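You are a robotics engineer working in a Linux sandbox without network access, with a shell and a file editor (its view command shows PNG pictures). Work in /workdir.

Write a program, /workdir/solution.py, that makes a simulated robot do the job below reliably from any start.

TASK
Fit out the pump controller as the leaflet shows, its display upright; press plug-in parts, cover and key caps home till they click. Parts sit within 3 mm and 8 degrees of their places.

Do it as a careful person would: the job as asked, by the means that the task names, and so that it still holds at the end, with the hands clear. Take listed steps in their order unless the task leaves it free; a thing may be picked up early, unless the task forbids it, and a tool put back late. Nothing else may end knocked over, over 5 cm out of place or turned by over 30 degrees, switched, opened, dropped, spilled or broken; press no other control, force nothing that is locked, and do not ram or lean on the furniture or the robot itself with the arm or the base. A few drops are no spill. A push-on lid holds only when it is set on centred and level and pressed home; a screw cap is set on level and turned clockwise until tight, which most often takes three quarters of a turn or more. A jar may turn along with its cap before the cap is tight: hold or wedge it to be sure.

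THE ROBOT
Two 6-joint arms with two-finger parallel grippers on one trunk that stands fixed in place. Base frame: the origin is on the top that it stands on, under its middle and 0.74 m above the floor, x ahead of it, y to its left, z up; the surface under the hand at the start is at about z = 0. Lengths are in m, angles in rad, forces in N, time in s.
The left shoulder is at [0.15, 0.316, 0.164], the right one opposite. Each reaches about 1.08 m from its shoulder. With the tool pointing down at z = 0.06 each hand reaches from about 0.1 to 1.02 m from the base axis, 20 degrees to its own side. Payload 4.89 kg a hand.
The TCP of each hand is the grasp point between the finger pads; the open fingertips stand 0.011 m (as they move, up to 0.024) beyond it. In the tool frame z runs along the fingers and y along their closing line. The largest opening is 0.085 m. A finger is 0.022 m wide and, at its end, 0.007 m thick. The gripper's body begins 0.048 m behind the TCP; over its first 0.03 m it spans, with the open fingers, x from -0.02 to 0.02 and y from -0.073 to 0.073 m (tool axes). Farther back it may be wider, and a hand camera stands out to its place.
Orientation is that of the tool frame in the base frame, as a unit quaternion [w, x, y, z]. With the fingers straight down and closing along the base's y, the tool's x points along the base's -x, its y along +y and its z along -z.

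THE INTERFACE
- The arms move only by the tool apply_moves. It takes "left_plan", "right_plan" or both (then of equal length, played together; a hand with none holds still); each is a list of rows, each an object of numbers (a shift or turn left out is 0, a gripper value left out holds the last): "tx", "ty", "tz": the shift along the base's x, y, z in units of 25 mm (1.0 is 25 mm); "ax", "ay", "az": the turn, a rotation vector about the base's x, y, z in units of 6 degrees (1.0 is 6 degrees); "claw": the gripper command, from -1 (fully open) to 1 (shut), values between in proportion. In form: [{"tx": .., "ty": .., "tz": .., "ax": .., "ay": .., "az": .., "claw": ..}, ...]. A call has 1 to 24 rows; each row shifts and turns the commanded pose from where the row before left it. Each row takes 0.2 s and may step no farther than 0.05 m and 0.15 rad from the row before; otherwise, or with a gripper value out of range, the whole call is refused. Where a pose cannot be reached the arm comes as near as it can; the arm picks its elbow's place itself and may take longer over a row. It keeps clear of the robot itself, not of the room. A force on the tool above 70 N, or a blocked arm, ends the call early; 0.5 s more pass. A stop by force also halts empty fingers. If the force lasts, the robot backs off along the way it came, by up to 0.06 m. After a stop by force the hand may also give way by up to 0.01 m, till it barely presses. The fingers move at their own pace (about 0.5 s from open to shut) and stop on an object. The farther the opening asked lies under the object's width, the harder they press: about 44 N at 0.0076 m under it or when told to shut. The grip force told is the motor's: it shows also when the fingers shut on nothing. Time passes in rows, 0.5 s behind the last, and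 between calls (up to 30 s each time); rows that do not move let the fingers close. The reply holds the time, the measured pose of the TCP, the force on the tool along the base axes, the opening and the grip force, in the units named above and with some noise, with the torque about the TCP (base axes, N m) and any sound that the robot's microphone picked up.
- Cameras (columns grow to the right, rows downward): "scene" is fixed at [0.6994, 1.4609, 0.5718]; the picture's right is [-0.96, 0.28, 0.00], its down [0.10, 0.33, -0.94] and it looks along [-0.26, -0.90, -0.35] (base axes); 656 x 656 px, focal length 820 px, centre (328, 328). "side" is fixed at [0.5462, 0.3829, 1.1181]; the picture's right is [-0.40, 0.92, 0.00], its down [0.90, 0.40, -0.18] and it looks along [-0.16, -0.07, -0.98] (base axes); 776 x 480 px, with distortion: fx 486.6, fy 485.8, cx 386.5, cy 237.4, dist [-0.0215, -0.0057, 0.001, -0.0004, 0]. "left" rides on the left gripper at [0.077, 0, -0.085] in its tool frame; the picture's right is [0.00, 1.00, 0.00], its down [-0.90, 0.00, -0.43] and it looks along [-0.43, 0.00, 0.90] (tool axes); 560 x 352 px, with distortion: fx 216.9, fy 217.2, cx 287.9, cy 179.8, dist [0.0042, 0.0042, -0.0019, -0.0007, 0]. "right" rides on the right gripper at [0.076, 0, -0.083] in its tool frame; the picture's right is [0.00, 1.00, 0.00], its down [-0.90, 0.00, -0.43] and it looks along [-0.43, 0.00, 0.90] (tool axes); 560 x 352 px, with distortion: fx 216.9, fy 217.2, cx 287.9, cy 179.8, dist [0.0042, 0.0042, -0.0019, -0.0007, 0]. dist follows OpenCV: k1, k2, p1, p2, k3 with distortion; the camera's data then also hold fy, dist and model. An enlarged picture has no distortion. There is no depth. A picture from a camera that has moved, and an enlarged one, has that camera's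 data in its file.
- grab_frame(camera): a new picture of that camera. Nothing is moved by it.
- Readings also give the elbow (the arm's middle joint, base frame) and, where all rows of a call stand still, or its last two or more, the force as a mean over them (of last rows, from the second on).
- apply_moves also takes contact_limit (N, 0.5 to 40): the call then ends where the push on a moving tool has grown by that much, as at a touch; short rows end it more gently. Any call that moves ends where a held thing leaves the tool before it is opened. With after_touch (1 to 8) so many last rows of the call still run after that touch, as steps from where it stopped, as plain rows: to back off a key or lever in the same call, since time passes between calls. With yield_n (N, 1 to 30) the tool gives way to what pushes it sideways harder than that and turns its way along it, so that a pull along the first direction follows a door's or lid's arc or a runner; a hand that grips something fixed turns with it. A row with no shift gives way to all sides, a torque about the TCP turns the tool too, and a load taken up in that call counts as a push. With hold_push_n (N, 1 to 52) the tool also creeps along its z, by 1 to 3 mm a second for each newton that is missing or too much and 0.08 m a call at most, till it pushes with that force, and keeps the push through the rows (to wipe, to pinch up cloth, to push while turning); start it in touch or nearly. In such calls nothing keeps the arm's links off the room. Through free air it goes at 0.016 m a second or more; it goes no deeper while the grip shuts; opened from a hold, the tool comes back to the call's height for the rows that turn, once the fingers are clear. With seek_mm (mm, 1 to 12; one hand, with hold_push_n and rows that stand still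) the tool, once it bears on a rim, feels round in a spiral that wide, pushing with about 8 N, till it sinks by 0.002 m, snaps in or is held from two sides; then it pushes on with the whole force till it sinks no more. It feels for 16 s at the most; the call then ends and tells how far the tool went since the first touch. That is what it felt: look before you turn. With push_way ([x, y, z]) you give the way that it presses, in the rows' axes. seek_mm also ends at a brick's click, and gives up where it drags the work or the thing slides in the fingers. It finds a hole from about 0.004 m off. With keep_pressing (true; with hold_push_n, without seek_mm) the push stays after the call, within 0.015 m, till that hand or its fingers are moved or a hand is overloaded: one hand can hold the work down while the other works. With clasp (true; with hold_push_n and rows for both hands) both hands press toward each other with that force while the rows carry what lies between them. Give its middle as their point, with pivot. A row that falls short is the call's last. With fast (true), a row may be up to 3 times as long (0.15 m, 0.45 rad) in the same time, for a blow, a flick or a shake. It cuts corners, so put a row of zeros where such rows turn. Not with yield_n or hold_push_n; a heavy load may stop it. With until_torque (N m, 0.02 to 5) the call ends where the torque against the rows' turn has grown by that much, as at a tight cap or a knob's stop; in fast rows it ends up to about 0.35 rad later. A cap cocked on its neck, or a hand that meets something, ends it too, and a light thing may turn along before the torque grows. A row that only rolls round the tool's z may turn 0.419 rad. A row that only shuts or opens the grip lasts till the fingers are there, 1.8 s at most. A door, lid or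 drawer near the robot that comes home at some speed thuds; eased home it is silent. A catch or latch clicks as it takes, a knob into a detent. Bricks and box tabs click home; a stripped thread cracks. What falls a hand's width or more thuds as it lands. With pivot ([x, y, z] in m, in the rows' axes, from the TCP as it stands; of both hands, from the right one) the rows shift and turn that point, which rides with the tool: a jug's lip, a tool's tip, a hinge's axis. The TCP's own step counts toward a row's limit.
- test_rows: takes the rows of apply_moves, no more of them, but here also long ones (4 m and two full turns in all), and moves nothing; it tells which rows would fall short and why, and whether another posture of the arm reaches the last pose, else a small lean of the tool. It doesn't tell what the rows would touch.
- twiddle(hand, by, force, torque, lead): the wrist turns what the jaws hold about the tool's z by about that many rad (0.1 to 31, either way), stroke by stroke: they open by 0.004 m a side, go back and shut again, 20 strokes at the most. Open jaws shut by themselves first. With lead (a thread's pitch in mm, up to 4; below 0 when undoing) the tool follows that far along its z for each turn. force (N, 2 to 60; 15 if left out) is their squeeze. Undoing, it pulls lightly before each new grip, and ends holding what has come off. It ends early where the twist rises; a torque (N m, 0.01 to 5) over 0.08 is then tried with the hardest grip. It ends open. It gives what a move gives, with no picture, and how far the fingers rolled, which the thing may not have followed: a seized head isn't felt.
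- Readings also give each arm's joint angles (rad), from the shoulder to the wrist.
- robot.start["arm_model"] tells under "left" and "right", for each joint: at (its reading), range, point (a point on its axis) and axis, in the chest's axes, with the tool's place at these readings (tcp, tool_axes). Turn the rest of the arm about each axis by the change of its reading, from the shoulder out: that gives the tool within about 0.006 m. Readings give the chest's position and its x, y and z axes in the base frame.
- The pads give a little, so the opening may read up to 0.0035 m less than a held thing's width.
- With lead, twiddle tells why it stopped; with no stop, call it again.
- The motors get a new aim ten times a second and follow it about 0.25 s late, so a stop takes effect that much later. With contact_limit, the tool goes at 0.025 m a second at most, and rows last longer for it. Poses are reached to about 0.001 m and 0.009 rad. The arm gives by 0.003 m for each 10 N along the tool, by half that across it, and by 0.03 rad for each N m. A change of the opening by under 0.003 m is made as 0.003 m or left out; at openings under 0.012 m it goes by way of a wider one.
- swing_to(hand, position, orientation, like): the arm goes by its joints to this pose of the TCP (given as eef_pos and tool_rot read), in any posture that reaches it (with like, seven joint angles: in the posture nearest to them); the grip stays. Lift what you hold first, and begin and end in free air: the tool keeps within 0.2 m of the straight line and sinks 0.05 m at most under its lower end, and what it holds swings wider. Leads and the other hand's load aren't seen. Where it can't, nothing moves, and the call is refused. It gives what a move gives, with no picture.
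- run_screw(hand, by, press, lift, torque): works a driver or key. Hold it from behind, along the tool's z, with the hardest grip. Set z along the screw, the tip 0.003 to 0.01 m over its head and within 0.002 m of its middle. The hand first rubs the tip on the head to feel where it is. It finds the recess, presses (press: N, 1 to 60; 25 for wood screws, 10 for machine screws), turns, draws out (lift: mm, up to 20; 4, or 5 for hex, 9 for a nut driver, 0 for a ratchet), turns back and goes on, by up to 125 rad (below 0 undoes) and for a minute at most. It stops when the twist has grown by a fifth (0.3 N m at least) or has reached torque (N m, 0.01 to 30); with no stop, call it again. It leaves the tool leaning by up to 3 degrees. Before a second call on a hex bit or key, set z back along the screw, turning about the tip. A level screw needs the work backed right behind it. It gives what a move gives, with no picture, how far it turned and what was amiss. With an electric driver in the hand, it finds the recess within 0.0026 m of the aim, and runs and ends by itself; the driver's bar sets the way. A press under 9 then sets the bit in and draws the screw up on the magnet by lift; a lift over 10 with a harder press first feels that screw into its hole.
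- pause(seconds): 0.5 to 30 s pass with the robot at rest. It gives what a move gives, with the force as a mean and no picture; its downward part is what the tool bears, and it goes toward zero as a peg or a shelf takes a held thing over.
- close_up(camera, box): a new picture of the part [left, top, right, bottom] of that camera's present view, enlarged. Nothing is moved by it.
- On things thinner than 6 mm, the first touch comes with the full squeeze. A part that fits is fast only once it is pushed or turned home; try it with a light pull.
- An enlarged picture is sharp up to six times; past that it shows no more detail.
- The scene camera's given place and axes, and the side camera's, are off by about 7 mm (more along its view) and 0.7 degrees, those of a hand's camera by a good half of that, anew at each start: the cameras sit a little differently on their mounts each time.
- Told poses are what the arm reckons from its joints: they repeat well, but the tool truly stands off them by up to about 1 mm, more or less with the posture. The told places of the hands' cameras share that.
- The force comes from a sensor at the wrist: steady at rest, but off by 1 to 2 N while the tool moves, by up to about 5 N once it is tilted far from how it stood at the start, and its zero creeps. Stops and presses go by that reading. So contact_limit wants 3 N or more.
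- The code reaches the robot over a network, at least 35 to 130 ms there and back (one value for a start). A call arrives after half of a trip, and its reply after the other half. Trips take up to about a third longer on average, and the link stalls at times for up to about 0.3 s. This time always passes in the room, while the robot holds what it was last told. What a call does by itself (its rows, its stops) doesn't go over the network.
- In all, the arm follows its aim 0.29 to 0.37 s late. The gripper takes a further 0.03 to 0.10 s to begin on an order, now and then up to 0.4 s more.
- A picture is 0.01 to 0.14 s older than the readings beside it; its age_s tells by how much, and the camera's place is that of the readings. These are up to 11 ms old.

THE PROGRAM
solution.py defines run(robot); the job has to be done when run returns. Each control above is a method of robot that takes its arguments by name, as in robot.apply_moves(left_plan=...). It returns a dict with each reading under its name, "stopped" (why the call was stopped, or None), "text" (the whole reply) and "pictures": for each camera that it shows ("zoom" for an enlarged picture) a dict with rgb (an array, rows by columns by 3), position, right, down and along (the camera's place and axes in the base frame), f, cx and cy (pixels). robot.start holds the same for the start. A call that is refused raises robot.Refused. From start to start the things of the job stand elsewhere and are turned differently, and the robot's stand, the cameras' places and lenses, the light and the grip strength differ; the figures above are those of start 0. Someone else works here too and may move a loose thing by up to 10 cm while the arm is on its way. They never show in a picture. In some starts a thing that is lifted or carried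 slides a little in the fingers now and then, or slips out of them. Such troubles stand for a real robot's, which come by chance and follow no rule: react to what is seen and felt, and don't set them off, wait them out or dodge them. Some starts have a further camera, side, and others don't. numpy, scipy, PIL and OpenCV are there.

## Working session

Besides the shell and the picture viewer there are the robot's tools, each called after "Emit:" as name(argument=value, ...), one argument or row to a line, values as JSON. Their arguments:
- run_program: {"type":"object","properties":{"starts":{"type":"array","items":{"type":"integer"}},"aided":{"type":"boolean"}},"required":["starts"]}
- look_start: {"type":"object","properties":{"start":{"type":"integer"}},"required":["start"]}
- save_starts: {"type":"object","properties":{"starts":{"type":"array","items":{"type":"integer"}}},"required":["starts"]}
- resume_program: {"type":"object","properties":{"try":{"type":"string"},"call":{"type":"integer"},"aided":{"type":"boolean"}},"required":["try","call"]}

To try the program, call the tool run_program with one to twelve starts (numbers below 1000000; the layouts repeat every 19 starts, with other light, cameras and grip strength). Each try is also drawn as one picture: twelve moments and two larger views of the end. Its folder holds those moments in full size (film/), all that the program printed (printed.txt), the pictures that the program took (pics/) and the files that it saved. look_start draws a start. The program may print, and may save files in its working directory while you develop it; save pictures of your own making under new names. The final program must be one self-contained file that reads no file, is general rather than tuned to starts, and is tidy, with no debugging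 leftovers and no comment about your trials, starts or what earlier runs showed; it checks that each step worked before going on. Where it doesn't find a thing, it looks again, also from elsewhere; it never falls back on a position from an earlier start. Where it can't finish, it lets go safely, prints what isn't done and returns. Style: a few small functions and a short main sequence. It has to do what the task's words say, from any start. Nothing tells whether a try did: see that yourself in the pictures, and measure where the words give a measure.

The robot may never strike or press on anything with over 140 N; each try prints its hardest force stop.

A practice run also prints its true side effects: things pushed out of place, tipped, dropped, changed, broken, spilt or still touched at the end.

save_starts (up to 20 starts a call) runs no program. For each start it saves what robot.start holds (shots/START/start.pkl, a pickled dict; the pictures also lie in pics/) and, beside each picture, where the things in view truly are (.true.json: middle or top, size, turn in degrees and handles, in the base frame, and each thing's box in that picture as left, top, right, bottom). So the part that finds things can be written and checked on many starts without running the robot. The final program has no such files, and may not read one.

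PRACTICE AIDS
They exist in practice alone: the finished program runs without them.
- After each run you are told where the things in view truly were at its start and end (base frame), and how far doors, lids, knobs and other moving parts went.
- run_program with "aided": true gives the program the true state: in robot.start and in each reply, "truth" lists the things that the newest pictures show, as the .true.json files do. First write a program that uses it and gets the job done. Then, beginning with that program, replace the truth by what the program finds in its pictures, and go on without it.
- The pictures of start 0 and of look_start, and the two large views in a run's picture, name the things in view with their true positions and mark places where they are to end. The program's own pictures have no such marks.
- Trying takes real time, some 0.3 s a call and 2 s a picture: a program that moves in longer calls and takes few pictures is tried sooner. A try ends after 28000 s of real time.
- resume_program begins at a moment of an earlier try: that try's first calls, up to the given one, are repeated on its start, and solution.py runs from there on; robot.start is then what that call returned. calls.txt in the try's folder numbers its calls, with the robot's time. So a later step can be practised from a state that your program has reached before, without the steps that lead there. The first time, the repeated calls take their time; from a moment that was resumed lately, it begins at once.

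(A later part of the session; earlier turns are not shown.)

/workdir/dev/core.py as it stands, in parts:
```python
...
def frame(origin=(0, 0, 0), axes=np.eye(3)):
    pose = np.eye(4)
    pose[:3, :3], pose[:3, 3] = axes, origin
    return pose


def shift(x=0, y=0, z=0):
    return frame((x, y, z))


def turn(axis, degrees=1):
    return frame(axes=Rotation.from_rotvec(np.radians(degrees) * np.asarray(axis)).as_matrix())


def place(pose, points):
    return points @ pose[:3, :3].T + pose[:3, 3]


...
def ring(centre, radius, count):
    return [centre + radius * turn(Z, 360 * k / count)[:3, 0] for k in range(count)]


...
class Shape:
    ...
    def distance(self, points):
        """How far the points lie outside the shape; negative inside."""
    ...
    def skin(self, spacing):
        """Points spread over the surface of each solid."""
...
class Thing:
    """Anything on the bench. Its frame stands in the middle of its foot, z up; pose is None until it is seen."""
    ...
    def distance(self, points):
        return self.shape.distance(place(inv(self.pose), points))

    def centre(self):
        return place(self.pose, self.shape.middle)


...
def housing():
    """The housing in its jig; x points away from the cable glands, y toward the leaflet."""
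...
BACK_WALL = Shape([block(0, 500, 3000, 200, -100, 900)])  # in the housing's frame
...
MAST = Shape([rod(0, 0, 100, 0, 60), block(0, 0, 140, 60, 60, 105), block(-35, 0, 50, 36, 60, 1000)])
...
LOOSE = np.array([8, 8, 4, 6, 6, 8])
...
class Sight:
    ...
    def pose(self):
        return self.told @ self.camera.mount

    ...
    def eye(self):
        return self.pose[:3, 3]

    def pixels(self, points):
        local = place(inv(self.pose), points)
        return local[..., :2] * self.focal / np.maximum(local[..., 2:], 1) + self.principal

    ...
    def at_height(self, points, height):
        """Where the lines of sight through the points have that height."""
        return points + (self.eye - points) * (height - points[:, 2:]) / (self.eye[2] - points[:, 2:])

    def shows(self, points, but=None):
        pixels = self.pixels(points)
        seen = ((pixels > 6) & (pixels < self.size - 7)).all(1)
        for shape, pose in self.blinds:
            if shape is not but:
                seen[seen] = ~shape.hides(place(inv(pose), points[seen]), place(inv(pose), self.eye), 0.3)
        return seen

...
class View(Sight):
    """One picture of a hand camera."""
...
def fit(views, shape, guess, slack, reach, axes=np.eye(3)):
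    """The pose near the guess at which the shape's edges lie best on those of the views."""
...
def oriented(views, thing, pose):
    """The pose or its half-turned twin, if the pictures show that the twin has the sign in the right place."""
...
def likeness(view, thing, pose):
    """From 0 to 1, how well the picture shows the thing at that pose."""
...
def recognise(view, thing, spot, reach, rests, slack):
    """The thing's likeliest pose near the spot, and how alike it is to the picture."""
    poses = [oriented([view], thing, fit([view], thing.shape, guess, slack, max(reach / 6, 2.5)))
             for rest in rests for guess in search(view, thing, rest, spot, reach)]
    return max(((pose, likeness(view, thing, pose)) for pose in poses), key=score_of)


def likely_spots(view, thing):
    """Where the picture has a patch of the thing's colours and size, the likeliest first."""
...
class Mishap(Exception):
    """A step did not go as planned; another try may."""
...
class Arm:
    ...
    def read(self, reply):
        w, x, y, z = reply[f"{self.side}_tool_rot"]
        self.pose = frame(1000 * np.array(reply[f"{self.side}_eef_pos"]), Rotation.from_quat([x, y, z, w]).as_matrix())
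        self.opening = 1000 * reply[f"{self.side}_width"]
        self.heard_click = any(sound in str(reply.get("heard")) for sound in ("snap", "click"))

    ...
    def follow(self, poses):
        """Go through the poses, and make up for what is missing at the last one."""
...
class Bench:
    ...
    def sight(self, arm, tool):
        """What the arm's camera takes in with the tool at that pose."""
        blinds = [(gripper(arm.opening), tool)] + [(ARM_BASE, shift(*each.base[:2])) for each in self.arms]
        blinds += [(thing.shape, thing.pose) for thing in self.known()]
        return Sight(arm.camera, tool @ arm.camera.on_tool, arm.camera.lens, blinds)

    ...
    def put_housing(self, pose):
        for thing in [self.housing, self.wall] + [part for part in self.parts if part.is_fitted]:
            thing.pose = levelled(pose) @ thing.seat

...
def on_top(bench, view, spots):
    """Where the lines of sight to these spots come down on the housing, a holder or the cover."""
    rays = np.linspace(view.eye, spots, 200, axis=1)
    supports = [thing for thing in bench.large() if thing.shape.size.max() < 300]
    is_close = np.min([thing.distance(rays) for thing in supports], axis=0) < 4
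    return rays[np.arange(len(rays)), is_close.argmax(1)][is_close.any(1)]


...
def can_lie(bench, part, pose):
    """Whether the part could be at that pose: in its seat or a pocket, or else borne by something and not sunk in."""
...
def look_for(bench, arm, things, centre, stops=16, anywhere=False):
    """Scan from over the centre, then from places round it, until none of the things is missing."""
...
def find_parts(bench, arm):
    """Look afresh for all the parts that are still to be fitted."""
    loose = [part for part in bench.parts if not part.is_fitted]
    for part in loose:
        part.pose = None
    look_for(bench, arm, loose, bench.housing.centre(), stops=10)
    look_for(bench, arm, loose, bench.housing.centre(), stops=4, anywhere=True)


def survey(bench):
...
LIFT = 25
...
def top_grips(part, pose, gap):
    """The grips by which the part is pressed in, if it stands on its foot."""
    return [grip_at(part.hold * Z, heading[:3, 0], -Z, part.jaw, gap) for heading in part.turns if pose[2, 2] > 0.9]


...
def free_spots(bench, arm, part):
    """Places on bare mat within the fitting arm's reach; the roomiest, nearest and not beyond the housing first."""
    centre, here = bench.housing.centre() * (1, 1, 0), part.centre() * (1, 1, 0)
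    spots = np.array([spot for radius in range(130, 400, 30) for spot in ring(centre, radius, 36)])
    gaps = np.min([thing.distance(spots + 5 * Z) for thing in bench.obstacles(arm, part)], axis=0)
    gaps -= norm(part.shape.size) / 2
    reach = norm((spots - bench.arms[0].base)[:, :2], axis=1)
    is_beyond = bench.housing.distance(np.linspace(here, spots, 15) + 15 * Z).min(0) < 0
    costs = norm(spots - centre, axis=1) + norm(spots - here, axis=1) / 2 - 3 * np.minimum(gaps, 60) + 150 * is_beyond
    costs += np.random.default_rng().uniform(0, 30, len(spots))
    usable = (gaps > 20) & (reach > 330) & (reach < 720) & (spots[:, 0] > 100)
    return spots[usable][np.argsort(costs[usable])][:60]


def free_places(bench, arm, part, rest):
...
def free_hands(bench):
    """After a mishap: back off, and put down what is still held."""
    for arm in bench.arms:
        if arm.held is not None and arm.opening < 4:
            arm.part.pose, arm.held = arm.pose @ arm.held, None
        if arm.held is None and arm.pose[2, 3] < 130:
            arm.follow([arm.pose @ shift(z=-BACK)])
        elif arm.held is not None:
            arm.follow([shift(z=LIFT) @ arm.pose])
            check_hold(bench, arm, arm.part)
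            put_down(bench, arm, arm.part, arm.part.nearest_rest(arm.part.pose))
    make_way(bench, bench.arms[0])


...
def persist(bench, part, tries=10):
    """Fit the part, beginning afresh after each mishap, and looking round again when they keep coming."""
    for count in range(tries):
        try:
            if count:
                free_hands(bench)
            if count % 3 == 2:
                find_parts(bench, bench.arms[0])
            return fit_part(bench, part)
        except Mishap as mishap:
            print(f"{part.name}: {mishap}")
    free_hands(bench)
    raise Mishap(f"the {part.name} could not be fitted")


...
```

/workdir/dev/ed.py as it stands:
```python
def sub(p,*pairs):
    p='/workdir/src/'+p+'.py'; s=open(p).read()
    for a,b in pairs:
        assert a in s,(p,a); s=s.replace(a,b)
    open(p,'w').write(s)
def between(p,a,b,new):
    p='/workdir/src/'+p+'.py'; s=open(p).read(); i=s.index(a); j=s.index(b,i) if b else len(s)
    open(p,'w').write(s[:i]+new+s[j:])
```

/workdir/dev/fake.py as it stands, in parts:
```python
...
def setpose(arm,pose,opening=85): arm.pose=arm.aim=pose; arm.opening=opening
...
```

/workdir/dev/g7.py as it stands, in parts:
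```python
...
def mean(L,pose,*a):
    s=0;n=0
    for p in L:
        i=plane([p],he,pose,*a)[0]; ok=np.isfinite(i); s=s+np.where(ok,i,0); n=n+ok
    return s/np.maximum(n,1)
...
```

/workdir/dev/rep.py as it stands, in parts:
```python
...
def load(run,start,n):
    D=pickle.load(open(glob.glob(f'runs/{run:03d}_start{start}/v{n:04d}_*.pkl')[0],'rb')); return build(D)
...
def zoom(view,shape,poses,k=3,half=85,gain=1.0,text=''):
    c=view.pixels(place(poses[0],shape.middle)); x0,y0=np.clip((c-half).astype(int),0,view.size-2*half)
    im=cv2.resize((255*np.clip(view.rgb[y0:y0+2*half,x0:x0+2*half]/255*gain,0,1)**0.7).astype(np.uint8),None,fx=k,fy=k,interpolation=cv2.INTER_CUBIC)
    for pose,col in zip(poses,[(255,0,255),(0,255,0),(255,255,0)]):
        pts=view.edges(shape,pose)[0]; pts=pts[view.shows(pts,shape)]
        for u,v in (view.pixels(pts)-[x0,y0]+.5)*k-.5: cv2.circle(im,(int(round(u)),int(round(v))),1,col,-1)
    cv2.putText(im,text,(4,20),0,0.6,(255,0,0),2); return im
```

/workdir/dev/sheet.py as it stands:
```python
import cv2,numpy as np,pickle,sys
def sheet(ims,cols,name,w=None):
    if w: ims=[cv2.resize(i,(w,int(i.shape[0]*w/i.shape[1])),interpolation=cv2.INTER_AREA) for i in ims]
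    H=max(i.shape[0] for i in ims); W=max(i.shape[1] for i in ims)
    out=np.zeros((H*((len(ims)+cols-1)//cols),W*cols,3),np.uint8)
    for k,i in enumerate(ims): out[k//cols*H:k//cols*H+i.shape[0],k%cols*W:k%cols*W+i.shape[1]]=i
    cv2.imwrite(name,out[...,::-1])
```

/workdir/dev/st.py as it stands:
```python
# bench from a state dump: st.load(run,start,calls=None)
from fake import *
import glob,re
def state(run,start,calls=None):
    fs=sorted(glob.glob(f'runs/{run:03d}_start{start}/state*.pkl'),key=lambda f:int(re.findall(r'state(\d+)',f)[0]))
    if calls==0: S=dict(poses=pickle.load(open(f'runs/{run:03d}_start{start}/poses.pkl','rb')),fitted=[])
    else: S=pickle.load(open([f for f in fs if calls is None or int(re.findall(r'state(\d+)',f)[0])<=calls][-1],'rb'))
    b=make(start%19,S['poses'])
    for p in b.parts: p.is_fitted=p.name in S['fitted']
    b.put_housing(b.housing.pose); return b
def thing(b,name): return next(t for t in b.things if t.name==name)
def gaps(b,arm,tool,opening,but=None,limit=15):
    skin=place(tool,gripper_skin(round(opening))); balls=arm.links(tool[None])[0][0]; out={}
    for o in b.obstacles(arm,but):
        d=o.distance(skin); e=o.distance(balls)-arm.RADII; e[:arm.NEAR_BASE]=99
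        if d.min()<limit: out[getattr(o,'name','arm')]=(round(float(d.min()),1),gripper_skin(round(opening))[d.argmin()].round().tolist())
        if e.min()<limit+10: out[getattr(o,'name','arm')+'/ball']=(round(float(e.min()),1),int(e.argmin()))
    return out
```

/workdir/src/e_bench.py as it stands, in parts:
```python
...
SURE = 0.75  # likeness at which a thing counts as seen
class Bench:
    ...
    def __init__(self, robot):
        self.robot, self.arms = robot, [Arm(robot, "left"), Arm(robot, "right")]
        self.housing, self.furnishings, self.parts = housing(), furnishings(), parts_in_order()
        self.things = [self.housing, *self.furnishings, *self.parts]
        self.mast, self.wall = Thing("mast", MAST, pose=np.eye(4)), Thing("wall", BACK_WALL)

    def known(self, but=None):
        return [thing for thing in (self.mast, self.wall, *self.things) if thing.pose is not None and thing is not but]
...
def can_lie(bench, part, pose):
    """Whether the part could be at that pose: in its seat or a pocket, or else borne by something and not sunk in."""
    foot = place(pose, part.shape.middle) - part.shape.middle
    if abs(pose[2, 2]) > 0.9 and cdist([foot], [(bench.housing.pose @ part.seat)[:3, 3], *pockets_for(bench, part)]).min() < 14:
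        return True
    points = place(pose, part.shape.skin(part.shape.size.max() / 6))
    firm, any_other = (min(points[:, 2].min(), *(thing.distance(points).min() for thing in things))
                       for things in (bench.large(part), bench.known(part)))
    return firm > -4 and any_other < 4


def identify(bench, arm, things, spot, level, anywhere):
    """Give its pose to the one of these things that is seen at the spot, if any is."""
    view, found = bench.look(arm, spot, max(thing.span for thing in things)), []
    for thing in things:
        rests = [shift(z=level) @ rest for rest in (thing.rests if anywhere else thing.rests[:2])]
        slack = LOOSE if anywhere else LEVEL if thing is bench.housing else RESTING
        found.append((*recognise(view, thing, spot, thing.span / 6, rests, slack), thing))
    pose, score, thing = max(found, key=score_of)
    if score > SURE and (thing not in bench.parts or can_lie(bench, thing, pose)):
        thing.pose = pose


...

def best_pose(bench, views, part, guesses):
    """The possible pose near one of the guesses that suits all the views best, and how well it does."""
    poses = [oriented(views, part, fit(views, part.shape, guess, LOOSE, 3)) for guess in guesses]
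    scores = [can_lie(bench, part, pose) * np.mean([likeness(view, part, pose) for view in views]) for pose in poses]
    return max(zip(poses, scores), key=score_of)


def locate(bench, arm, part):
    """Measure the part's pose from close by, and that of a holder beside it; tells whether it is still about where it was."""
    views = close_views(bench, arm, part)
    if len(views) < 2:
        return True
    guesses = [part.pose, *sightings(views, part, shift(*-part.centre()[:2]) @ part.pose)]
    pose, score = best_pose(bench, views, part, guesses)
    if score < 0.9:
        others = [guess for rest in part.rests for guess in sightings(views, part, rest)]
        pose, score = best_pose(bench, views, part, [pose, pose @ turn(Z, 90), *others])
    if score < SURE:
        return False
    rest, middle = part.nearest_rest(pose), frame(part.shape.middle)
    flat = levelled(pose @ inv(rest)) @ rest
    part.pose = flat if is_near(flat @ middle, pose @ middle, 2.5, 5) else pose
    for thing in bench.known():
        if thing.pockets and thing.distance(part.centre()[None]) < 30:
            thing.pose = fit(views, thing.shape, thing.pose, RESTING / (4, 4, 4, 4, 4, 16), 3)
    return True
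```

```bash
cd /workdir && cat > dev/raw.py <<'E'
# views from the raw pictures of a run: raw.views(run,start,first,last)
from st import *
import json
from rep import zoom,sheet
def views(b,run,start,first,last,cams=None):
    d=f'runs/{run:03d}_start{start}'; out=[]
    if cams is None:
        fs=sorted(glob.glob(d+'/state*.pkl'),key=lambda f:int(re.findall(r'state(\d+)',f)[0])); cams=pickle.load(open(fs[-1],'rb'))['cams']
    for a in b.arms:
        for side,mount,mat in cams:
            if side==a.side: a.camera.mount,a.camera.mat=mount,mat
    for f in sorted(glob.glob(d+'/pics/*_zoom.json'),key=lambda f:int(re.findall(r'(\d+)_zoom',f)[0])):
        n=int(re.findall(r'(\d+)_zoom',f)[0])
        if not first<=n<=last: continue
        P=json.load(open(f)); P['rgb']=cv2.imread(f[:-4]+'png')[...,::-1]
        told=frame(1000*np.array(P['position']),Rotation.from_matrix(np.column_stack([P['right'],P['down'],P['along']])).as_matrix())
        a=b.arms[0]; tool=told@inv(a.camera.on_tool); setpose(a,tool,0)
        v=View(b.sight(a,tool),P); v.n=n; v.tool=tool; out.append(v)
    return out
def pp(pose):
    up=pose[2,:3]; k=np.abs(up).argmax(); h=pose[:3,0] if k==2 else pose[:3,2]
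    return f"({pose[0,3]:.1f},{pose[1,3]:.1f},{pose[2,3]:.1f}) {'+-'[int(up[k]<0)]}{'xyz'[k]} off={np.degrees(np.arccos(min(1,abs(up[k])))):.1f} yaw={np.degrees(np.arctan2(h[1],h[0])):.1f}"
E
cat > dev/c1.py <<'E'
from raw import *
b=state(24,112); c=thing(b,'cover'); c.pose=None
V=views(b,24,112,830,1030)
def tilted(view,thing,pose,deg=14,rounds=3):
    best=(pose,likeness(view,thing,pose))
    for _ in range(rounds):
        pivot=frame(place(best[0],thing.shape.middle))
        poses=[fit([view],thing.shape,pivot@turn(axis)@inv(pivot)@best[0],LOOSE,thing.span/40) for axis in ring(0*Z,deg,6)+[0*Z]]
        new=max([(p,likeness(view,thing,p)) for p in poses],key=score_of)
        if new[1]<=best[1]: break
        best=new
    return best
for v in V:
    if v.focal>230: continue
    spots=likely_spots(v,c); bare=v.shows(v.at_height(spots,3))
    places=[(s,0) for s in spots[bare][:4]]+[(s,s[2]-6) for s in on_top(b,v,spots[~bare])[:4]]
    nxt=[w for w in V if v.n<w.n<=v.n+len(places) and w.focal>230]
    print(v.n,len(places),len(nxt))
    for (spot,level),w in zip(places,nxt):
        p,s=recognise(w,c,spot,c.span/6,[shift(z=level)],LOOSE)
        t=time.time(); q,r=tilted(w,c,p)
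        print('   ',w.n,spot.round(),f'{s:.2f}',pp(p),'->',f'{r:.2f}',pp(q),f'{time.time()-t:.1f}s',can_lie(b,c,q))
E
python3 dev/c1.py
```

```text
870 1 0
873 1 0
882 1 0
892 0 0
895 1 0
898 1 1
    899 [400. 177.  32.] 0.58 (414.4,145.9,25.2) +z off=2.9 yaw=-160.6 -> 0.98 (408.1,163.6,27.9) +z off=28.4 yaw=-160.5 2.6s True
902 0 0
906 0 0
909 2 2
    910 [ 20. 556.  26.] 0.36 (69.4,576.9,-1.4) +z off=3.7 yaw=44.5 -> 0.36 (69.4,576.9,-1.4) +z off=3.7 yaw=44.5 0.3s False
    911 [386. 175.  34.] 0.46 (413.0,152.4,27.4) +z off=7.3 yaw=-154.4 -> 0.98 (408.3,163.5,28.0) +z off=28.6 yaw=-160.5 2.3s True
914 2 2
    915 [ 10. 558.  26.] 0.44 (53.0,582.6,1.8) +z off=5.6 yaw=-134.1 -> 0.44 (53.0,582.6,1.8) +z off=5.6 yaw=-134.1 0.3s False
    916 [379. 173.  34.] 0.45 (411.7,155.6,29.7) +z off=1.4 yaw=-159.1 -> 0.98 (408.5,163.9,28.0) +z off=28.7 yaw=-160.4 1.9s True
928 0 0
940 0 0
943 0 0
947 1 1
    948 [393. 183.  34.] 0.57 (442.8,198.8,28.4) +z off=8.1 yaw=132.7 -> 0.59 (443.7,198.4,30.1) +z off=8.4 yaw=133.0 1.4s False
951 2 2
    952 [ 97. 614.  26.] 0.36 (88.7,621.2,0.9) +z off=1.6 yaw=44.2 -> 0.40 (86.3,624.2,1.2) +z off=4.4 yaw=43.5 0.8s False
    953 [421. 271.  34.] 0.46 (461.0,245.4,28.4) +z off=1.5 yaw=136.7 -> 0.50 (468.8,247.9,29.3) +z off=17.2 yaw=134.6 0.9s False
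956 2 2
    957 [117. 658.  26.] 0.35 (80.0,623.6,-0.1) +z off=1.1 yaw=45.7 -> 0.35 (80.0,623.6,-0.1) +z off=1.1 yaw=45.7 0.4s True
    958 [412. 163.  37.] 0.44 (393.4,201.2,31.4) +z off=4.9 yaw=19.2 -> 0.50 (398.5,196.6,32.4) +z off=16.8 yaw=19.5 0.8s False
961 1 1
    962 [ 85. 625.  26.] 0.30 (98.9,627.7,1.0) +z off=2.9 yaw=43.0 -> 0.30 (98.9,627.7,1.0) +z off=2.9 yaw=43.0 0.2s False
965 1 1
    966 [383. 163.  34.] 0.60 (412.9,155.7,27.6) +z off=10.3 yaw=-161.1 -> 0.95 (408.7,163.0,30.3) +z off=28.9 yaw=-160.4 2.1s True
969 1 1
    970 [392. 175.  34.] 0.41 (418.7,148.2,27.9) +z off=8.3 yaw=-157.4 -> 0.73 (409.0,163.1,28.7) +z off=28.4 yaw=-160.6 2.3s True
974 1 1
    975 [464. 222.  34.] 0.48 (502.2,253.2,29.7) +z off=0.9 yaw=-45.3 -> 0.48 (502.2,253.2,29.7) +z off=0.9 yaw=-45.3 0.5s True
978 1 1
    979 [282. 822.  26.] 0.36 (235.4,795.0,-0.9) +z off=2.4 yaw=-44.7 -> 0.40 (237.5,794.0,-2.3) +z off=4.0 yaw=-45.7 0.8s False
983 3 3
    984 [265. 825.  26.] 0.32 (235.1,871.8,-0.2) +z off=0.7 yaw=-64.4 -> 0.38 (237.7,872.5,-0.3) +z off=5.6 yaw=-68.8 0.8s False
    985 [ 48. 584.  26.] 0.39 (41.9,625.6,0.4) +z off=1.8 yaw=-45.3 -> 0.39 (42.1,625.5,0.5) +z off=1.7 yaw=-45.3 0.8s True
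    986 [475. 208.  26.] 0.43 (443.4,229.8,0.4) +z off=3.2 yaw=132.7 -> 0.48 (449.3,225.0,0.8) +z off=15.8 yaw=134.0 0.8s False
989 1 1
    990 [361. 148.  32.] 0.46 (372.8,202.4,26.7) +z off=0.8 yaw=-145.1 -> 0.50 (374.1,198.4,27.9) +z off=11.8 yaw=-145.1 1.1s False
993 0 0
996 0 0
1002 0 0
1017 0 0
1029 1 1
    1030 [177. 688.  26.] 0.46 (203.4,718.8,-0.3) +z off=1.8 yaw=-133.1 -> 0.49 (204.7,718.1,-0.6) +z off=3.4 yaw=-131.3 0.9s False
```

```bash
cd /workdir && cat build.py; cut -c1-200 src/z_data.py | head -12; cat src/z_survey.py src/z_drop.py src/z_skip.py src/z_only.py | cut -c1-250; cat dev/ed.py; cat core.py | head -20; grep -n "" runs/024_start112/calls.txt | sed -n '806,832p' | tr '\n' ';'
```

```text
import sys,glob,os
os.chdir(os.path.dirname(os.path.abspath(__file__)))
core=''.join(open(f).read() for f in sorted(glob.glob('src/[a-y]_*.py')))
open('dev/core.py','w').write(core)
open('solution.py','w').write(core+''.join('\n\n'+open(f'src/z_{a}.py').read() for a in sys.argv[1:]))
print(len(core.splitlines()),'lines')
def run(robot):
    bench=Bench(robot); D=[]
    i0=View.__init__
    def i1(self,picture,camera,blinds):
        i0(self,picture,camera,blinds); self.raw={**picture,'rgb':cv2.imencode('.png',picture['rgb'])[1]}
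    View.__init__=i1
    find_housing(bench); centre=bench.housing.centre()
    bench.arms.sort(key=lambda arm: norm(arm.base - centre))
    make_way(bench, bench.arms[1], [centre + turn(Z, bearing)[:3, 0] * 350 for bearing in range(0, 360, 30)])
    arm=bench.arms[0]
    def shot(tag,p=None,span=np.inf):
        v=bench.look(arm,p,span); D.append(dict(tag=tag,pic=v.raw,tool=arm.pose,opening=arm.opening,spot=p)); return v
def run(robot):
    bench=Bench(robot)
    try: survey(bench)
    finally:
        _pk.dump({t.name:t.pose for t in bench.things},open('poses.pkl','wb'))
        print('missing',[t.name for t in bench.things if t.pose is None],bench.arms[0].reply['t'],round(_time.process_time()))
_line_up=line_up; _dropped=set(); _rng=np.random.default_rng()
def line_up(bench,arm,part,seat):
    if part.name not in _dropped and part.name!='cover' and _rng.random()<0.6:
        _dropped.add(part.name); xy=place(bench.housing.pose,np.array([_rng.uniform(-75,75),_rng.uniform(-45,45),0]))
        for z in (110,140):
            goal=frame((xy[0],xy[1],z),(bench.housing.pose@seat@inv(arm.held))[:3,:3])
            if bench.go(arm,goal,part):
                arm.grip(arm.opening+20); part.pose,arm.held=arm.pose@arm.held,None; log('TESTDROP',part.name,_p(inv(bench.housing.pose)@part.pose)); raise Mishap('test drop')
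    _dropped.add(part.name); return _line_up(bench,arm,part,seat)
_persist2=persist
def persist(bench,part):
    try: _persist2(bench,part,4)
    except Mishap as e: print('GAVE UP',part.name)
_p0=_p
_persist=persist
def persist(bench,part):
    if bench.parts.index(part)>=8: _persist(bench,part)
_persist=persist
def persist(bench,part):
    if part.name in('white key cap','red key cap'): _persist(bench,part)
    elif part.name in('green plug','yellow fuse','black key cap','yellow key cap','display'):
        try:
            find(bench,part); plan=shoving_plan(bench,bench.arms[0],part)
            if plan: shove(bench,bench.arms[0],part,plan); find(bench,part)
        except Mishap as e: print(part.name,e); free_hands(bench)
def sub(p,*pairs):
    p='/workdir/src/'+p+'.py'; s=open(p).read()
    for a,b in pairs:
        assert a in s,(p,a); s=s.replace(a,b)
    open(p,'w').write(s)
def between(p,a,b,new):
    p='/workdir/src/'+p+'.py'; s=open(p).read(); i=s.index(a); j=s.index(b,i) if b else len(s)
    open(p,'w').write(s[:i]+new+s[j:])
806:806 1099.3 s apply_moves;807:807 1099.5 s close_up;808:808 1099.6 s close_up;809:809 1101.0 s apply_moves;810:810 1101.1 s test_rows;811:811 1103.6 s apply_moves;812:812 1103.8 s close_up;813:813 1103.9 s test_rows;814:814 1107.6 s apply_moves;815:815 1107.7 s close_up;816:816 1110.6 s test_rows;817:817 1110.9 s test_rows;818:818 1111.1 s test_rows;819:819 1116.6 s apply_moves;820:820 1120.2 s apply_moves;821:821 1121.1 s apply_moves;822:822 1122.5 s apply_moves;823:823 1122.5 s close_up;824:824 1123.8 s apply_moves;825:825 1126.3 s apply_moves;826:826 1128.1 s apply_moves;827:827 1129.2 s apply_moves;828:828 1130.0 s test_rows;829:829 1135.2 s apply_moves;830:830 1136.3 s apply_moves;831:831 1136.8 s test_rows;832:832 1139.5 s apply_moves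;cat: core.py: No such file or directory
```

Emit:
save_starts(
  starts=[106,112],
)

```text
shots/106: start.pkl, pics/000_scene.true.json, pics/000_right.true.json, pics/000_left.true.json, pics/000_side.true.json
shots/112: start.pkl, pics/000_scene.true.json, pics/000_right.true.json, pics/000_left.true.json, pics/000_side.true.json
```

```bash
cd /workdir && cat dev/smoke.py; rm src/z_data.py src/z_survey.py; for s in 42 50; do grep -n -E "TESTDROP|DONE|GAVE" runs/023_start$s/log.txt | cut -c1-150; cat runs/023_start$s/printed.txt | grep -E "GAVE" ; done
```

```text
# runs solution.py against a dumb fake robot for a few calls, to catch plain errors
import runpy,pickle,os,tempfile,numpy as np
from scipy.spatial.transform import Rotation as R
S=pickle.load(open('/workdir/shots/0/start.pkl','rb'))
class Stop(BaseException): pass
class F:
    start=S; n=0
    class Refused(Exception): pass
    st=dict(S,stopped=None)
    def test_rows(s,**k): return {}
    def apply_moves(s,**k):
        for side in ('left','right'):
            for r in k.get(side+'_plan',[]):
                s.st[side+'_eef_pos']=list(np.add(s.st[side+'_eef_pos'],[r[c]*.025 for c in('tx','ty','tz')]))
                w,x,y,z=s.st[side+'_tool_rot']; x,y,z,w=(R.from_rotvec([r[c]*6 for c in('ax','ay','az')],degrees=True)*R.from_quat([x,y,z,w])).as_quat(); s.st[side+'_tool_rot']=[w,x,y,z]
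        return dict(s.st)
    def close_up(s,camera,box):
        s.n+=1
        if s.n>3: raise Stop
        return dict(pictures=dict(zoom=S['pictures'][camera]))
os.chdir(tempfile.mkdtemp())
try: runpy.run_path('/workdir/solution.py')['run'](F())
except Stop: print('smoke ok')
71:[274|209] DONE grey plug cpu 34
112:[452|337] DONE orange plug cpu 59
134:[577|423] DONE green plug cpu 70
162:[730|530] DONE blue relay cpu 89
178:[848|607] TESTDROP flow module (-21.2,-39.2,70.1) +z off=0.3 yaw=-179.8
263:[1318|856] TESTDROP black relay (45.2,-39.2,70.6) +z off=0.5 yaw=-0.3
966:[2872|2029] TESTDROP yellow fuse (-45.9,4.5,69.9) +z off=0.3 yaw=90.3
1130:[3697|2428] DONE red fuse cpu 1230
1139:[3741|2460] DONE capacitor cpu 1234
1155:[3831|2519] DONE display cpu 1248
1164:[3880|2550] DONE cover cpu 1252
1180:[4012|2630] TESTDROP black key cap (27.7,-1.0,65.5) +z off=0.3 yaw=-14.6
1196:[4117|2687] DONE black key cap cpu 1300
1218:[4249|2772] DONE white key cap cpu 1312
1227:[4325|2822] TESTDROP yellow key cap (73.8,-14.2,65.4) +z off=0.3 yaw=-14.9
1236:[4366|2852] DONE yellow key cap cpu 1321
1252:[4497|2930] TESTDROP red key cap (-53.5,32.2,66.2) +z off=0.4 yaw=-60.0
1261:[4532|2960] DONE red key cap cpu 1336
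GAVE UP flow module
GAVE UP black relay
GAVE UP yellow fuse
50:[263|194] TESTDROP grey plug (6.6,10.6,70.0) +z off=0.2 yaw=-0.1
134:[678|448] DONE grey plug cpu 148
149:[764|508] DONE orange plug cpu 153
158:[833|558] TESTDROP green plug (25.1,9.1,69.6) +z off=0.3 yaw=-179.9
180:[912|620] DONE green plug cpu 176
196:[1012|695] TESTDROP blue relay (-15.9,42.3,69.6) +z off=0.2 yaw=-180.0
925:[2678|2019] TESTDROP flow module (57.5,-41.2,69.8) +z off=0.2 yaw=-0.2
992:[2938|2211] DONE flow module cpu 878
1012:[3050|2282] DONE black relay cpu 884
1021:[3116|2330] TESTDROP yellow fuse (-66.5,9.7,70.3) +z off=0.1 yaw=-89.9
1053:[3298|2457] DONE yellow fuse cpu 909
1073:[3402|2528] DONE red fuse cpu 914
1114:[3565|2642] DONE capacitor cpu 925
1117:[3588|2663] TESTDROP display (-50.7,-1.7,66.8) +z off=0.0 yaw=89.9
2123:[5968|4308] DONE cover cpu 1950
2138:[6052|4367] DONE black key cap cpu 1961
2177:[6344|4551] TESTDROP white key cap (7.9,18.0,96.3) +z off=0.3 yaw=180.0
2965:[7437|5665] DONE yellow key cap cpu 2437
2980:[7518|5724] DONE red key cap cpu 2443
GAVE UP blue relay
GAVE UP display
GAVE UP white key cap
```

```bash
cd /workdir && cp -r src src_bak_c7 && python3 - <<'E'
import sys; sys.path.insert(0,'dev')
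from ed import *
sub('e_bench',
('''        self.mast, self.wall = Thing("mast", MAST, pose=np.eye(4)), Thing("wall", BACK_WALL)
''','''        self.mast, self.wall = Thing("mast", MAST, pose=np.eye(4)), Thing("wall", BACK_WALL)
        self.snags = []  # where a hand has had trouble since the parts were last looked over
'''),
('''    points = place(pose, part.shape.skin(part.shape.size.max() / 6))
    firm,''','''    points = place(pose, part.shape.skin(6))
    firm,'''),
('''def identify(bench''','''def best_pose(bench, views, part, guesses):
    """The pose near one of the guesses that suits all the views best, and how well it does; badly if it is impossible."""
    poses = [oriented(views, part, fit(views, part.shape, guess, LOOSE, max(part.span / 40, 3))) for guess in guesses]
    scores = [np.mean([likeness(view, part, pose) for view in views]) * max(can_lie(bench, part, pose), 0.7) for pose in poses]
    return max(zip(poses, scores), key=score_of)


def best_tilt(bench, views, part, pose, score):
    """Tilt a fairly good pose this way and that for as long as that makes it better, as for a part that leans."""
    before = 0.3
    while before + 0.01 < score < 0.9:
        middle, before = frame(place(pose, part.shape.middle)), score
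        guesses = [middle @ turn(tilt) @ inv(middle) @ pose for tilt in [0 * Z, *ring(0 * Z, 14, 6)]]
        pose, score = max((pose, score), best_pose(bench, views, part, guesses), key=score_of)
    return pose, score


def identify(bench'''),
('''    pose, score, thing = max(found, key=score_of)
    if score > SURE''','''    pose, score, thing = max(found, key=score_of)
    if anywhere:
        pose, score = best_tilt(bench, [view], thing, pose, 0.7 * score)
    if score > SURE'''),
('''    if score < SURE:
        return False
    rest,''','''    if score < SURE:
        pose, score = best_tilt(bench, views, part, pose, score)
    if score < SURE:
        return False
    rest,'''),
)
between('e_bench','''def best_pose(bench, views, part, guesses):
    """The possible''','def locate(','')
E
grep -n "def best_pose" src/e_bench.py; python3 build.py dev
```

```text
113:def best_pose(bench, views, part, guesses):
1547 lines
```

```bash
cd /workdir && python3 - <<'E'
import sys; sys.path.insert(0,'dev')
from ed import *
between('e_bench','def best_tilt(','def identify(','''def best_tilt(bench, views, part, pose):
    """Tilt a fairly good pose this way and that for as long as that makes it better, as for a part that leans."""
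    before, (pose, score) = 0.25, best_pose(bench, views, part, [pose])
    while before + 0.01 < score < 0.9:
        middle, before = frame(place(pose, part.shape.middle)), score
        guesses = [middle @ turn(tilt) @ inv(middle) @ pose for tilt in [0 * Z, *ring(0 * Z, 14, 6)]]
        pose, score = max((pose, score), best_pose(bench, views, part, guesses), key=score_of)
    return pose, score


''')
sub('e_bench',('best_tilt(bench, [view], thing, pose, 0.7 * score)','best_tilt(bench, [view], thing, pose)'),
('best_tilt(bench, views, part, pose, score)\n    if','best_tilt(bench, views, part, pose)\n    if'),
('''    """Look afresh for all the parts that are still to be fitted."""
    loose = [part for part in bench.parts if not part.is_fitted]
    for part in loose:
        part.pose = None
    look_for(bench, arm, loose, bench.housing.centre(), stops=10)
    look_for(bench, arm, loose, bench.housing.centre(), stops=4, anywhere=True)
''','''    """Look afresh for all the parts that are still to be fitted."""
    loose = [part for part in bench.parts if not part.is_fitted]
    for part in loose:
        part.pose = None
    look_for(bench, arm, loose, bench.housing.centre(), stops=10)
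    look_for(bench, arm, loose, bench.housing.centre(), stops=4, anywhere=True)
    bench.snags = []
'''))
sub('f_job',
('for heading in part.turns if pose[2, 2] > 0.9]','for heading in part.turns if pose[2, 2] > 0.7]'),
('''    usable = (gaps > 20) & (reach > 330) & (reach < 720) & (spots[:, 0] > 100)
''','''    usable = (gaps > 20) & (reach > 330) & (reach < 720) & (spots[:, 0] > 100)
    for snag in bench.snags:
        usable &= norm((spots - snag)[:, :2], axis=1) > 90
'''),
('''        if arm.held is not None and arm.opening < 4:
            arm.part.pose, arm.held = arm.pose @ arm.held, None
''','''        if arm.held is not None and arm.opening < 4:
            arm.part.pose, arm.held = arm.pose @ arm.held, None
'''),
('''        elif arm.held is not None:
            arm.follow([shift(z=LIFT) @ arm.pose])
''','''        elif arm.held is not None:
            bench.snags.append(arm.pose[:3, 3])
            arm.follow([shift(z=LIFT) @ arm.pose])
'''),
('''            if count % 3 == 2:
''','''            if bench.snags or count % 3 == 2:
'''))
E
python3 build.py dev
cat > dev/c2.py <<'E'
# c2.py RUN START first last name : anywhere-identify on raw pictures
from raw import *
run,start,first,last=map(int,sys.argv[1:5]); name=sys.argv[5]
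b=state(run,start,int(sys.argv[6])); c=thing(b,name); c.pose=None
V=views(b,run,start,first,last); ims=[]
for v in V:
    if v.focal>230: continue
    spots=likely_spots(v,c); bare=v.shows(v.at_height(spots,3))
    places=[(s,0) for s in spots[bare][:4]]+[(s,s[2]-6) for s in on_top(b,v,spots[~bare])[:4]]
    nxt=[w for w in V if w.focal>230 and np.allclose(w.told,v.told,atol=1)]
    for spot,level in places:
        if not nxt: continue
        w=min(nxt,key=lambda w:norm(w.pixels(spot)-w.size/2))
        if norm(w.pixels(spot)-w.size/2)>120: continue
        t=time.time(); p,s=recognise(w,c,spot,c.span/6,[shift(z=level)@r for r in c.rests],LOOSE)
        t1=time.time(); q,r=best_tilt(b,[w],c,p)
        print('   ',w.n,spot.round(),f'{s:.2f}',pp(p),'->',f'{r:.2f}',pp(q),f'{t1-t:.1f}+{time.time()-t1:.1f}s',can_lie(b,c,q))
        if b.housing.distance(spot[None])[0]<20: ims.append(zoom(w,c.shape,[q,p],2,150,text=f'{w.n} {s:.2f}>{r:.2f}'))
if ims: sheet(ims[:12],4,'v/a.jpg',375)
E
python3 dev/c2.py 24 112 890 975 cover 808; ls runs/023_start42/state* runs/023_start50/state* | xargs -n1 basename | tr '\n' ' '; sed -n 178,200p runs/023_start42/log.txt | cut -c1-200
```

```text
1551 lines
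    899 [400. 177.  32.] 0.58 (414.4,145.9,25.2) +z off=2.9 yaw=-160.6 -> 0.98 (408.2,163.6,27.8) +z off=28.3 yaw=-160.5 0.6+2.4s True
    911 [386. 175.  34.] 0.46 (413.0,152.4,27.4) +z off=7.3 yaw=-154.4 -> 0.97 (408.5,163.7,28.7) +z off=28.7 yaw=-160.4 0.5+0.8s True
    916 [379. 173.  34.] 0.45 (411.7,155.6,29.7) +z off=1.4 yaw=-159.1 -> 0.94 (408.7,164.7,29.8) +z off=29.0 yaw=-160.4 0.4+1.7s True
    948 [393. 183.  34.] 0.57 (442.8,198.8,28.4) +z off=8.1 yaw=132.7 -> 0.47 (441.9,199.6,28.1) +z off=3.2 yaw=133.6 0.5+1.4s True
    953 [421. 271.  34.] 0.46 (461.0,245.4,28.4) +z off=1.5 yaw=136.7 -> 0.35 (463.2,239.9,28.3) +z off=15.5 yaw=135.2 0.5+0.9s False
    958 [412. 163.  37.] 0.44 (393.4,201.2,31.4) +z off=4.9 yaw=19.2 -> 0.45 (398.5,202.6,31.5) +z off=8.3 yaw=16.7 0.4+1.2s True
    966 [383. 163.  34.] 0.60 (412.9,155.7,27.6) +z off=10.3 yaw=-161.1 -> 0.94 (409.1,162.7,29.4) +z off=27.7 yaw=-160.7 0.5+1.1s True
    970 [392. 175.  34.] 0.41 (418.7,148.2,27.9) +z off=8.3 yaw=-157.4 -> 0.73 (409.2,162.9,28.9) +z off=28.0 yaw=-160.6 0.4+2.0s True
state209.pkl state2428.pkl state2460.pkl state2519.pkl state2550.pkl state2687.pkl state2772.pkl state2852.pkl state2960.pkl state337.pkl state423.pkl state530.pkl state2211.pkl state2282.pkl state2457.pkl state2528.pkl state2642.pkl state4308.pkl state4367.pkl state448.pkl state508.pkl state5665.pkl state5724.pkl state620.pkl [848|607] TESTDROP flow module (-21.2,-39.2,70.1) +z off=0.3 yaw=-179.8
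[856|615] locate flow module left False ['#146', '#147'] [0.33, 0.2] (393.6,271.9,70.1) +z off=0.3 yaw=45.2 moved [0.0, 0.0, 0.0] [0.0, 0.0, 0.0]
[862|618] wide #148 left (393.0,271.9,299.6) -z off=0.2 yaw=-143.9
[862|619] identify #149 no [('flow module', 0.45)] (589.2,355.8,12.0) +y off=0.2 yaw=28.9 1.0s
[862|620] identify #150 no [('flow module', 0.33)] (551.5,309.0,9.9) +x off=0.6 yaw=45.3 0.9s
[862|621] identify #151 no [('flow module', 0.44)] (529.8,363.0,3.9) +z off=8.0 yaw=45.1 0.9s
[862|622] identify #152 no [('flow module', 0.43)] (512.8,408.2,9.9) +x off=3.5 yaw=137.7 1.0s
[862|623] identify #153 OK [('flow module', 0.97)] (394.2,271.2,24.4) +z off=0.6 yaw=42.2 1.4s
[876|630] locate flow module left True ['#154', '#155'] [1.0, 0.99] (394.3,271.8,20.8) +z off=1.0 yaw=43.0 moved [0.2, 0.6, -3.6] [0.6, -0.3, 0.7]
[876|630] seating_plan flow module left False 0.1s
[876|630] carrying_plan flow module left False 13.8s
[908|640] locate flow module right True ['#156', '#157'] [0.99, 0.99] (394.4,271.9,20.0) +z off=0.4 yaw=44.1 moved [0.1, 0.1, -0.8] [-0.1, 0.6, 1.1]
[908|640] carrying_plan flow module right False 14.4s
[928|642] shoving_plan flow module left False 0.5s
[938|649] locate flow module right True ['#158', '#159'] [0.96, 0.98] (394.2,271.8,20.5) +z off=0.3 yaw=44.1 moved [-0.2, -0.1, 0.5] [-0.0, 0.1, -0.0]
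[938|649] shoving_plan flow module right False 0.5s
[953|656] wide #160 left (406.6,229.8,300.2) -z off=0.3 yaw=121.1
[953|657] identify #161 OK [('cover', 0.97)] (351.7,-119.1,0.0) +z off=0.0 yaw=-123.9 0.4s
[953|658] identify #162 OK [('display', 0.98), ('black relay', 0.65), ('capacitor', 0.56), ('black key cap', 0.44)] (153.0,253.9,-0.0) +z off=0.0 yaw=33.1 1.8s
[953|659] identify #163 OK [('black relay', 0.9), ('black key cap', 0.44), ('capacitor', 0.36), ('white key cap', 0.32)] (524.6,163.2,7.0) +x off=0.0 yaw=66.9 1.4s
[953|660] identify #164 OK [('capacitor', 0.94), ('black key cap', 0.48), ('white key cap', 0.48)] (441.3,69.3,0.0) +z off=0.0 yaw=-142.7 1.0s
[953|661] identify #165 OK [('red key cap', 0.9), ('red fuse', 0.87)] (309.6,309.9,6.0) +x off=0.0 yaw=175.7 0.8s
[953|662] identify #166 OK [('yellow key cap', 0.89), ('yellow fuse', 0.68)] (408.2,41.8,6.0) +x off=0.0 yaw=-165.9 0.6s
```

```bash
cd /workdir && cat > src/z_resume.py <<'E'
import json as _json
_CFG=_json.load(open('/workdir/resume.json'))
class _Resumed:
    def __init__(s,r): s._r=r; s.start=_pk.load(open(f"/workdir/shots/{_CFG['start']}/start.pkl",'rb'))
    def __getattr__(s,n): return getattr(s._r,n)
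def survey(bench):
    _B[0]=bench; S=_pk.load(open(_CFG['state'],'rb'))
    if 'poses' not in S: S=dict(poses=S,fitted=[],cams=[])
    for t in bench.things: t.pose=S['poses'][t.name]
    for p in bench.parts: p.is_fitted=p.name in S['fitted']
    bench.put_housing(bench.housing.pose); bench.arms.sort(key=lambda a:norm(a.base-bench.housing.centre()))
    R=bench.robot.pause(seconds=0.5)
    for a in bench.arms:
        a.read(R); a.aim=a.pose
        for side,mount,mat in S['cams']:
            if side==a.side: a.camera.mount,a.camera.mat=mount,mat
    a=bench.arms[0]
    if 'hold' in _CFG:
        D=_pk.load(open(_CFG['hold'],'rb')); a.part=next(p for p in bench.parts if p.name==D['name']); a.held=D['now']; a.part.pose=a.pose@a.held; a.part.tried=[a.pose]
        if not S['cams']:
            a.camera.mount,a.camera.mat=D['views'][0]['mount'],D['views'][0]['mat']; bench.arms[1].camera.mat=a.camera.mat
    if 'dropped' in _CFG:
        p=next(p for p in bench.parts if p.name==_CFG['dropped']); p.pose=frame(a.pose[:3,3]-30*Z,p.pose[:3,:3])
    _FIRST[0]=True
_FIRST=[False]; _fit_part=fit_part; _persist3=persist
def fit_part(bench,part):
    if _FIRST[0]: _FIRST[0]=False; raise Mishap('resumed')
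    return _fit_part(bench,part)
def persist(bench,part):
    if not part.is_fitted and (part.name in _CFG.get('only',[part.name])): _persist3(bench,part)
_run2=run
def run(robot): _run2(_Resumed(robot))
E
cat > resume.json <<'E'
{"start":112,"state":"/workdir/runs/024_start112/state808.pkl","dropped":"cover","only":["cover","black key cap"]}
E
python3 build.py dev resume; ls runs | tail -3
```

```text
1551 lines
024_start110
024_start111
024_start112
```

Emit:
resume_program(
  try="024_start112",
  call=829,
)

```text
start 112: the program ran to its end; ended at 1285 s after 102 calls; force stops 0; side effects: none; picture: runs/026_start112/film.png
truly, at the start (base frame, m): white capacitor middle [0.229, 0.284, 0.028], turned -139.0 degrees; green terminal plug middle [0.615, 0.532, 0.007], turned -86.0 degrees; orange terminal plug middle [0.612, 0.272, 0.007], turned -73.0 degrees; grey terminal plug middle [0.358, 0.466, 0.007], turned -173.0 degrees; black relay middle [0.397, 0.504, 0.007], turned -70.0 degrees; purple flow module middle [0.556, 0.198, 0.006], turned -6.0 degrees; blue relay middle [0.502, 0.114, 0.007], turned 107.0 degrees; red fuse middle [0.248, 0.235, 0.006], turned -30.0 degrees; yellow fuse middle [0.671, 0.302, 0.006], turned -33.0 degrees; display module middle [0.379, 0.381, 0.017], turned -172.0 degrees; controller cover middle [0.38, -0.055, 0.027], turned 51.0 degrees; red key cap middle [0.23, 0.377, 0.006], turned 27.0 degrees; yellow key cap middle [0.332, 0.297, 0.006], turned 38.0 degrees; white key cap middle [0.437, 0.112, 0.006], turned -86.0 degrees; black key cap middle [0.079, 0.269, 0.006], turned 19.0 degrees; controller housing middle [0.412, 0.235, 0.03], turned -135.0 degrees
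truly, at the end (base frame, m): white capacitor middle [0.406, 0.231, 0.048], turned 174.0 degrees; green terminal plug middle [0.478, 0.255, 0.036], turned -135.0 degrees; orange terminal plug middle [0.454, 0.278, 0.036], turned 45.0 degrees; grey terminal plug middle [0.432, 0.3, 0.036], turned -135.0 degrees; black relay middle [0.453, 0.233, 0.038], turned -135.0 degrees; purple flow module middle [0.431, 0.255, 0.035], turned 45.0 degrees; blue relay middle [0.409, 0.277, 0.035], turned 44.0 degrees; red fuse middle [0.434, 0.203, 0.033], turned -135.0 degrees; yellow fuse middle [0.38, 0.259, 0.033], turned 45.0 degrees; display module middle [0.386, 0.176, 0.038], turned -136.0 degrees; controller cover middle [0.406, 0.23, 0.055], turned -135.0 degrees; red key cap middle [0.23, 0.377, 0.006], turned 27.0 degrees; yellow key cap middle [0.332, 0.297, 0.006], turned 38.0 degrees; white key cap middle [0.228, -0.061, 0.006], turned 10.0 degrees; black key cap middle [0.329, 0.201, 0.057], turned -178.0 degrees; controller housing middle [0.412, 0.236, 0.03], turned -135.0 degrees
cover: resumed
solution.py:411: RuntimeWarning: Mean of empty slice.
  return self.shows(self.edges(shape, pose)[0], shape).mean()
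  ret = ret.dtype.type(ret / rcount)
end 1284.7 102 23
```

```bash
cd /workdir && cut -c1-220 runs/026_start112/log.txt | head -50
```

```text
[1145|8] locate cover left False ['#1', '#2'] [0.32, 0.3] (414.1,187.5,149.2) +z off=0.1 yaw=50.5 moved [0.0, 0.0, 0.0] [0.0, 0.0, 0.0]
[1151|11] wide #3 left (413.4,187.3,300.0) -z off=0.2 yaw=-153.5
[1151|12] identify #4 no [('cover', 0.54)] (414.3,146.6,24.1) +z off=4.1 yaw=-160.5 2.8s
[1162|19] locate cover left True ['#5', '#6'] [0.98, 0.99] (408.6,163.9,27.4) +z off=28.4 yaw=-160.5 moved [0.0, 0.4, -0.1] [0.0, 0.1, 0.0]
[1176|29] take cover left #7 a=0.99 seen [0.3, -0.2, 0.0] [-0.0, 0.0, 0.1] width 40.9/40/52 tool (417.9,137.1,104.2) -z off=28.2 yaw=143.1 held [-0.1, 0.1, 0.4] [-0.3, -0.0, 0.3]
[1179|32] hold True #8 a=1.00 slid [0.1, 0.1, 0.0] [0.0, -0.0, -0.2] w=40.9
[1179|33] housing #9 [0.1, -0.4, 0.0] [0.0, 0.0, -0.2]
[1190|37]   send {'contact_limit': 5} stopped: the force on the tool changed by as much as w heard: None F [0.7, 0.4, 0.7] part in housing (0.6,0.3,28.9) +z off=0.1 yaw=0.2 []
[1197|38]   send {'hold_push_n': 33, 'seek_mm': 3} stopped:  it sank and bears again, or is held from two heard: snap F [0.7, 0.7, 1.8] part in housing (-0.3,-1.0,22.2) +z off=0.4 yaw=0.7 [[0.0, 0.0012, -0.0064]]
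[1199|41] housing #10 [-1.2, -0.8, 0.0] [0.0, 0.0, -0.1]
[1199|42] proud #11 -0.955987790434552 a=0.61 
[1199|42] DONE cover cpu 14
[1208|49] locate black key cap left True ['#12', '#13'] [0.57, 0.86] (90.8,273.7,6.0) +x off=0.0 yaw=-160.4 moved [-0.1, -0.7, -0.0] [-0.0, 0.0, 1.1]
[1208|49] seating_plan black key cap left False 0.0s
[1228|60] take black key cap left #14 a=0.96 seen [0.2, -0.2, 0.0] [0.0, -0.0, -0.5] width 12.3/12/24 tool (63.6,263.9,52.4) +x off=34.9 yaw=18.9 held [-1.0, -0.0, 0.9] [0.1, -0.1, -0.1]
[1238|65] hold True #15 a=0.92 slid [0.1, 0.2, 0.1] [0.2, 0.0, -0.2] w=12.3
[1244|68]   send {'contact_limit': 3} stopped:  the force on the tool changed by as much as  heard: None F [1.3, -0.7, 0.6] part in housing (199.1,94.1,0.1) +z off=0.1 yaw=-75.1 []
[1246|70] put black key cap (330.5,21.7,0.1) +z off=0.1 yaw=149.7
[1255|77] locate black key cap left True ['#16', '#17'] [0.91, 0.93] (329.8,21.9,0.0) +z off=0.0 yaw=150.1 moved [-0.7, 0.2, -0.1] [0.0, 0.1, 0.4]
[1269|88] take black key cap left #18 a=0.90 seen [0.1, 0.1, 0.0] [0.0, 0.0, -0.0] width 12.3/12/24 tool (330.6,22.7,68.8) -z off=0.6 yaw=135.7 held [0.1, -0.1, -0.0] [0.3, 0.0, 0.3]
[1272|91] hold True #19 a=0.80 slid [-0.3, -0.2, -0.1] [0.6, 0.0, 0.0] w=12.3
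[1272|92] housing #20 [0.3, 1.3, 0.0] [0.0, 0.0, 0.1]
[1277|95]   send {'contact_limit': 5} stopped:  the force on the tool changed by as much as  heard: None F [0.4, 0.2, 1.4] part in housing (73.9,-33.6,45.5) +z off=0.1 yaw=-44.9 []
[1280|96]   send {'hold_push_n': 33, 'seek_mm': 3} stopped:  it sank and bears again, or is held from two heard: snap F [0.3, -0.2, 1.6] part in housing (74.5,-33.5,44.0) +z off=0.3 yaw=-44.9 [[0.0002, -0.0007, -0.001]]
[1282|99] housing #21 [0.0, 0.1, 0.0] [0.0, 0.0, -0.1]
[1282|100] proud #22 1.8518992474584692 a=0.69 
[1282|100] DONE black key cap cpu 23
```

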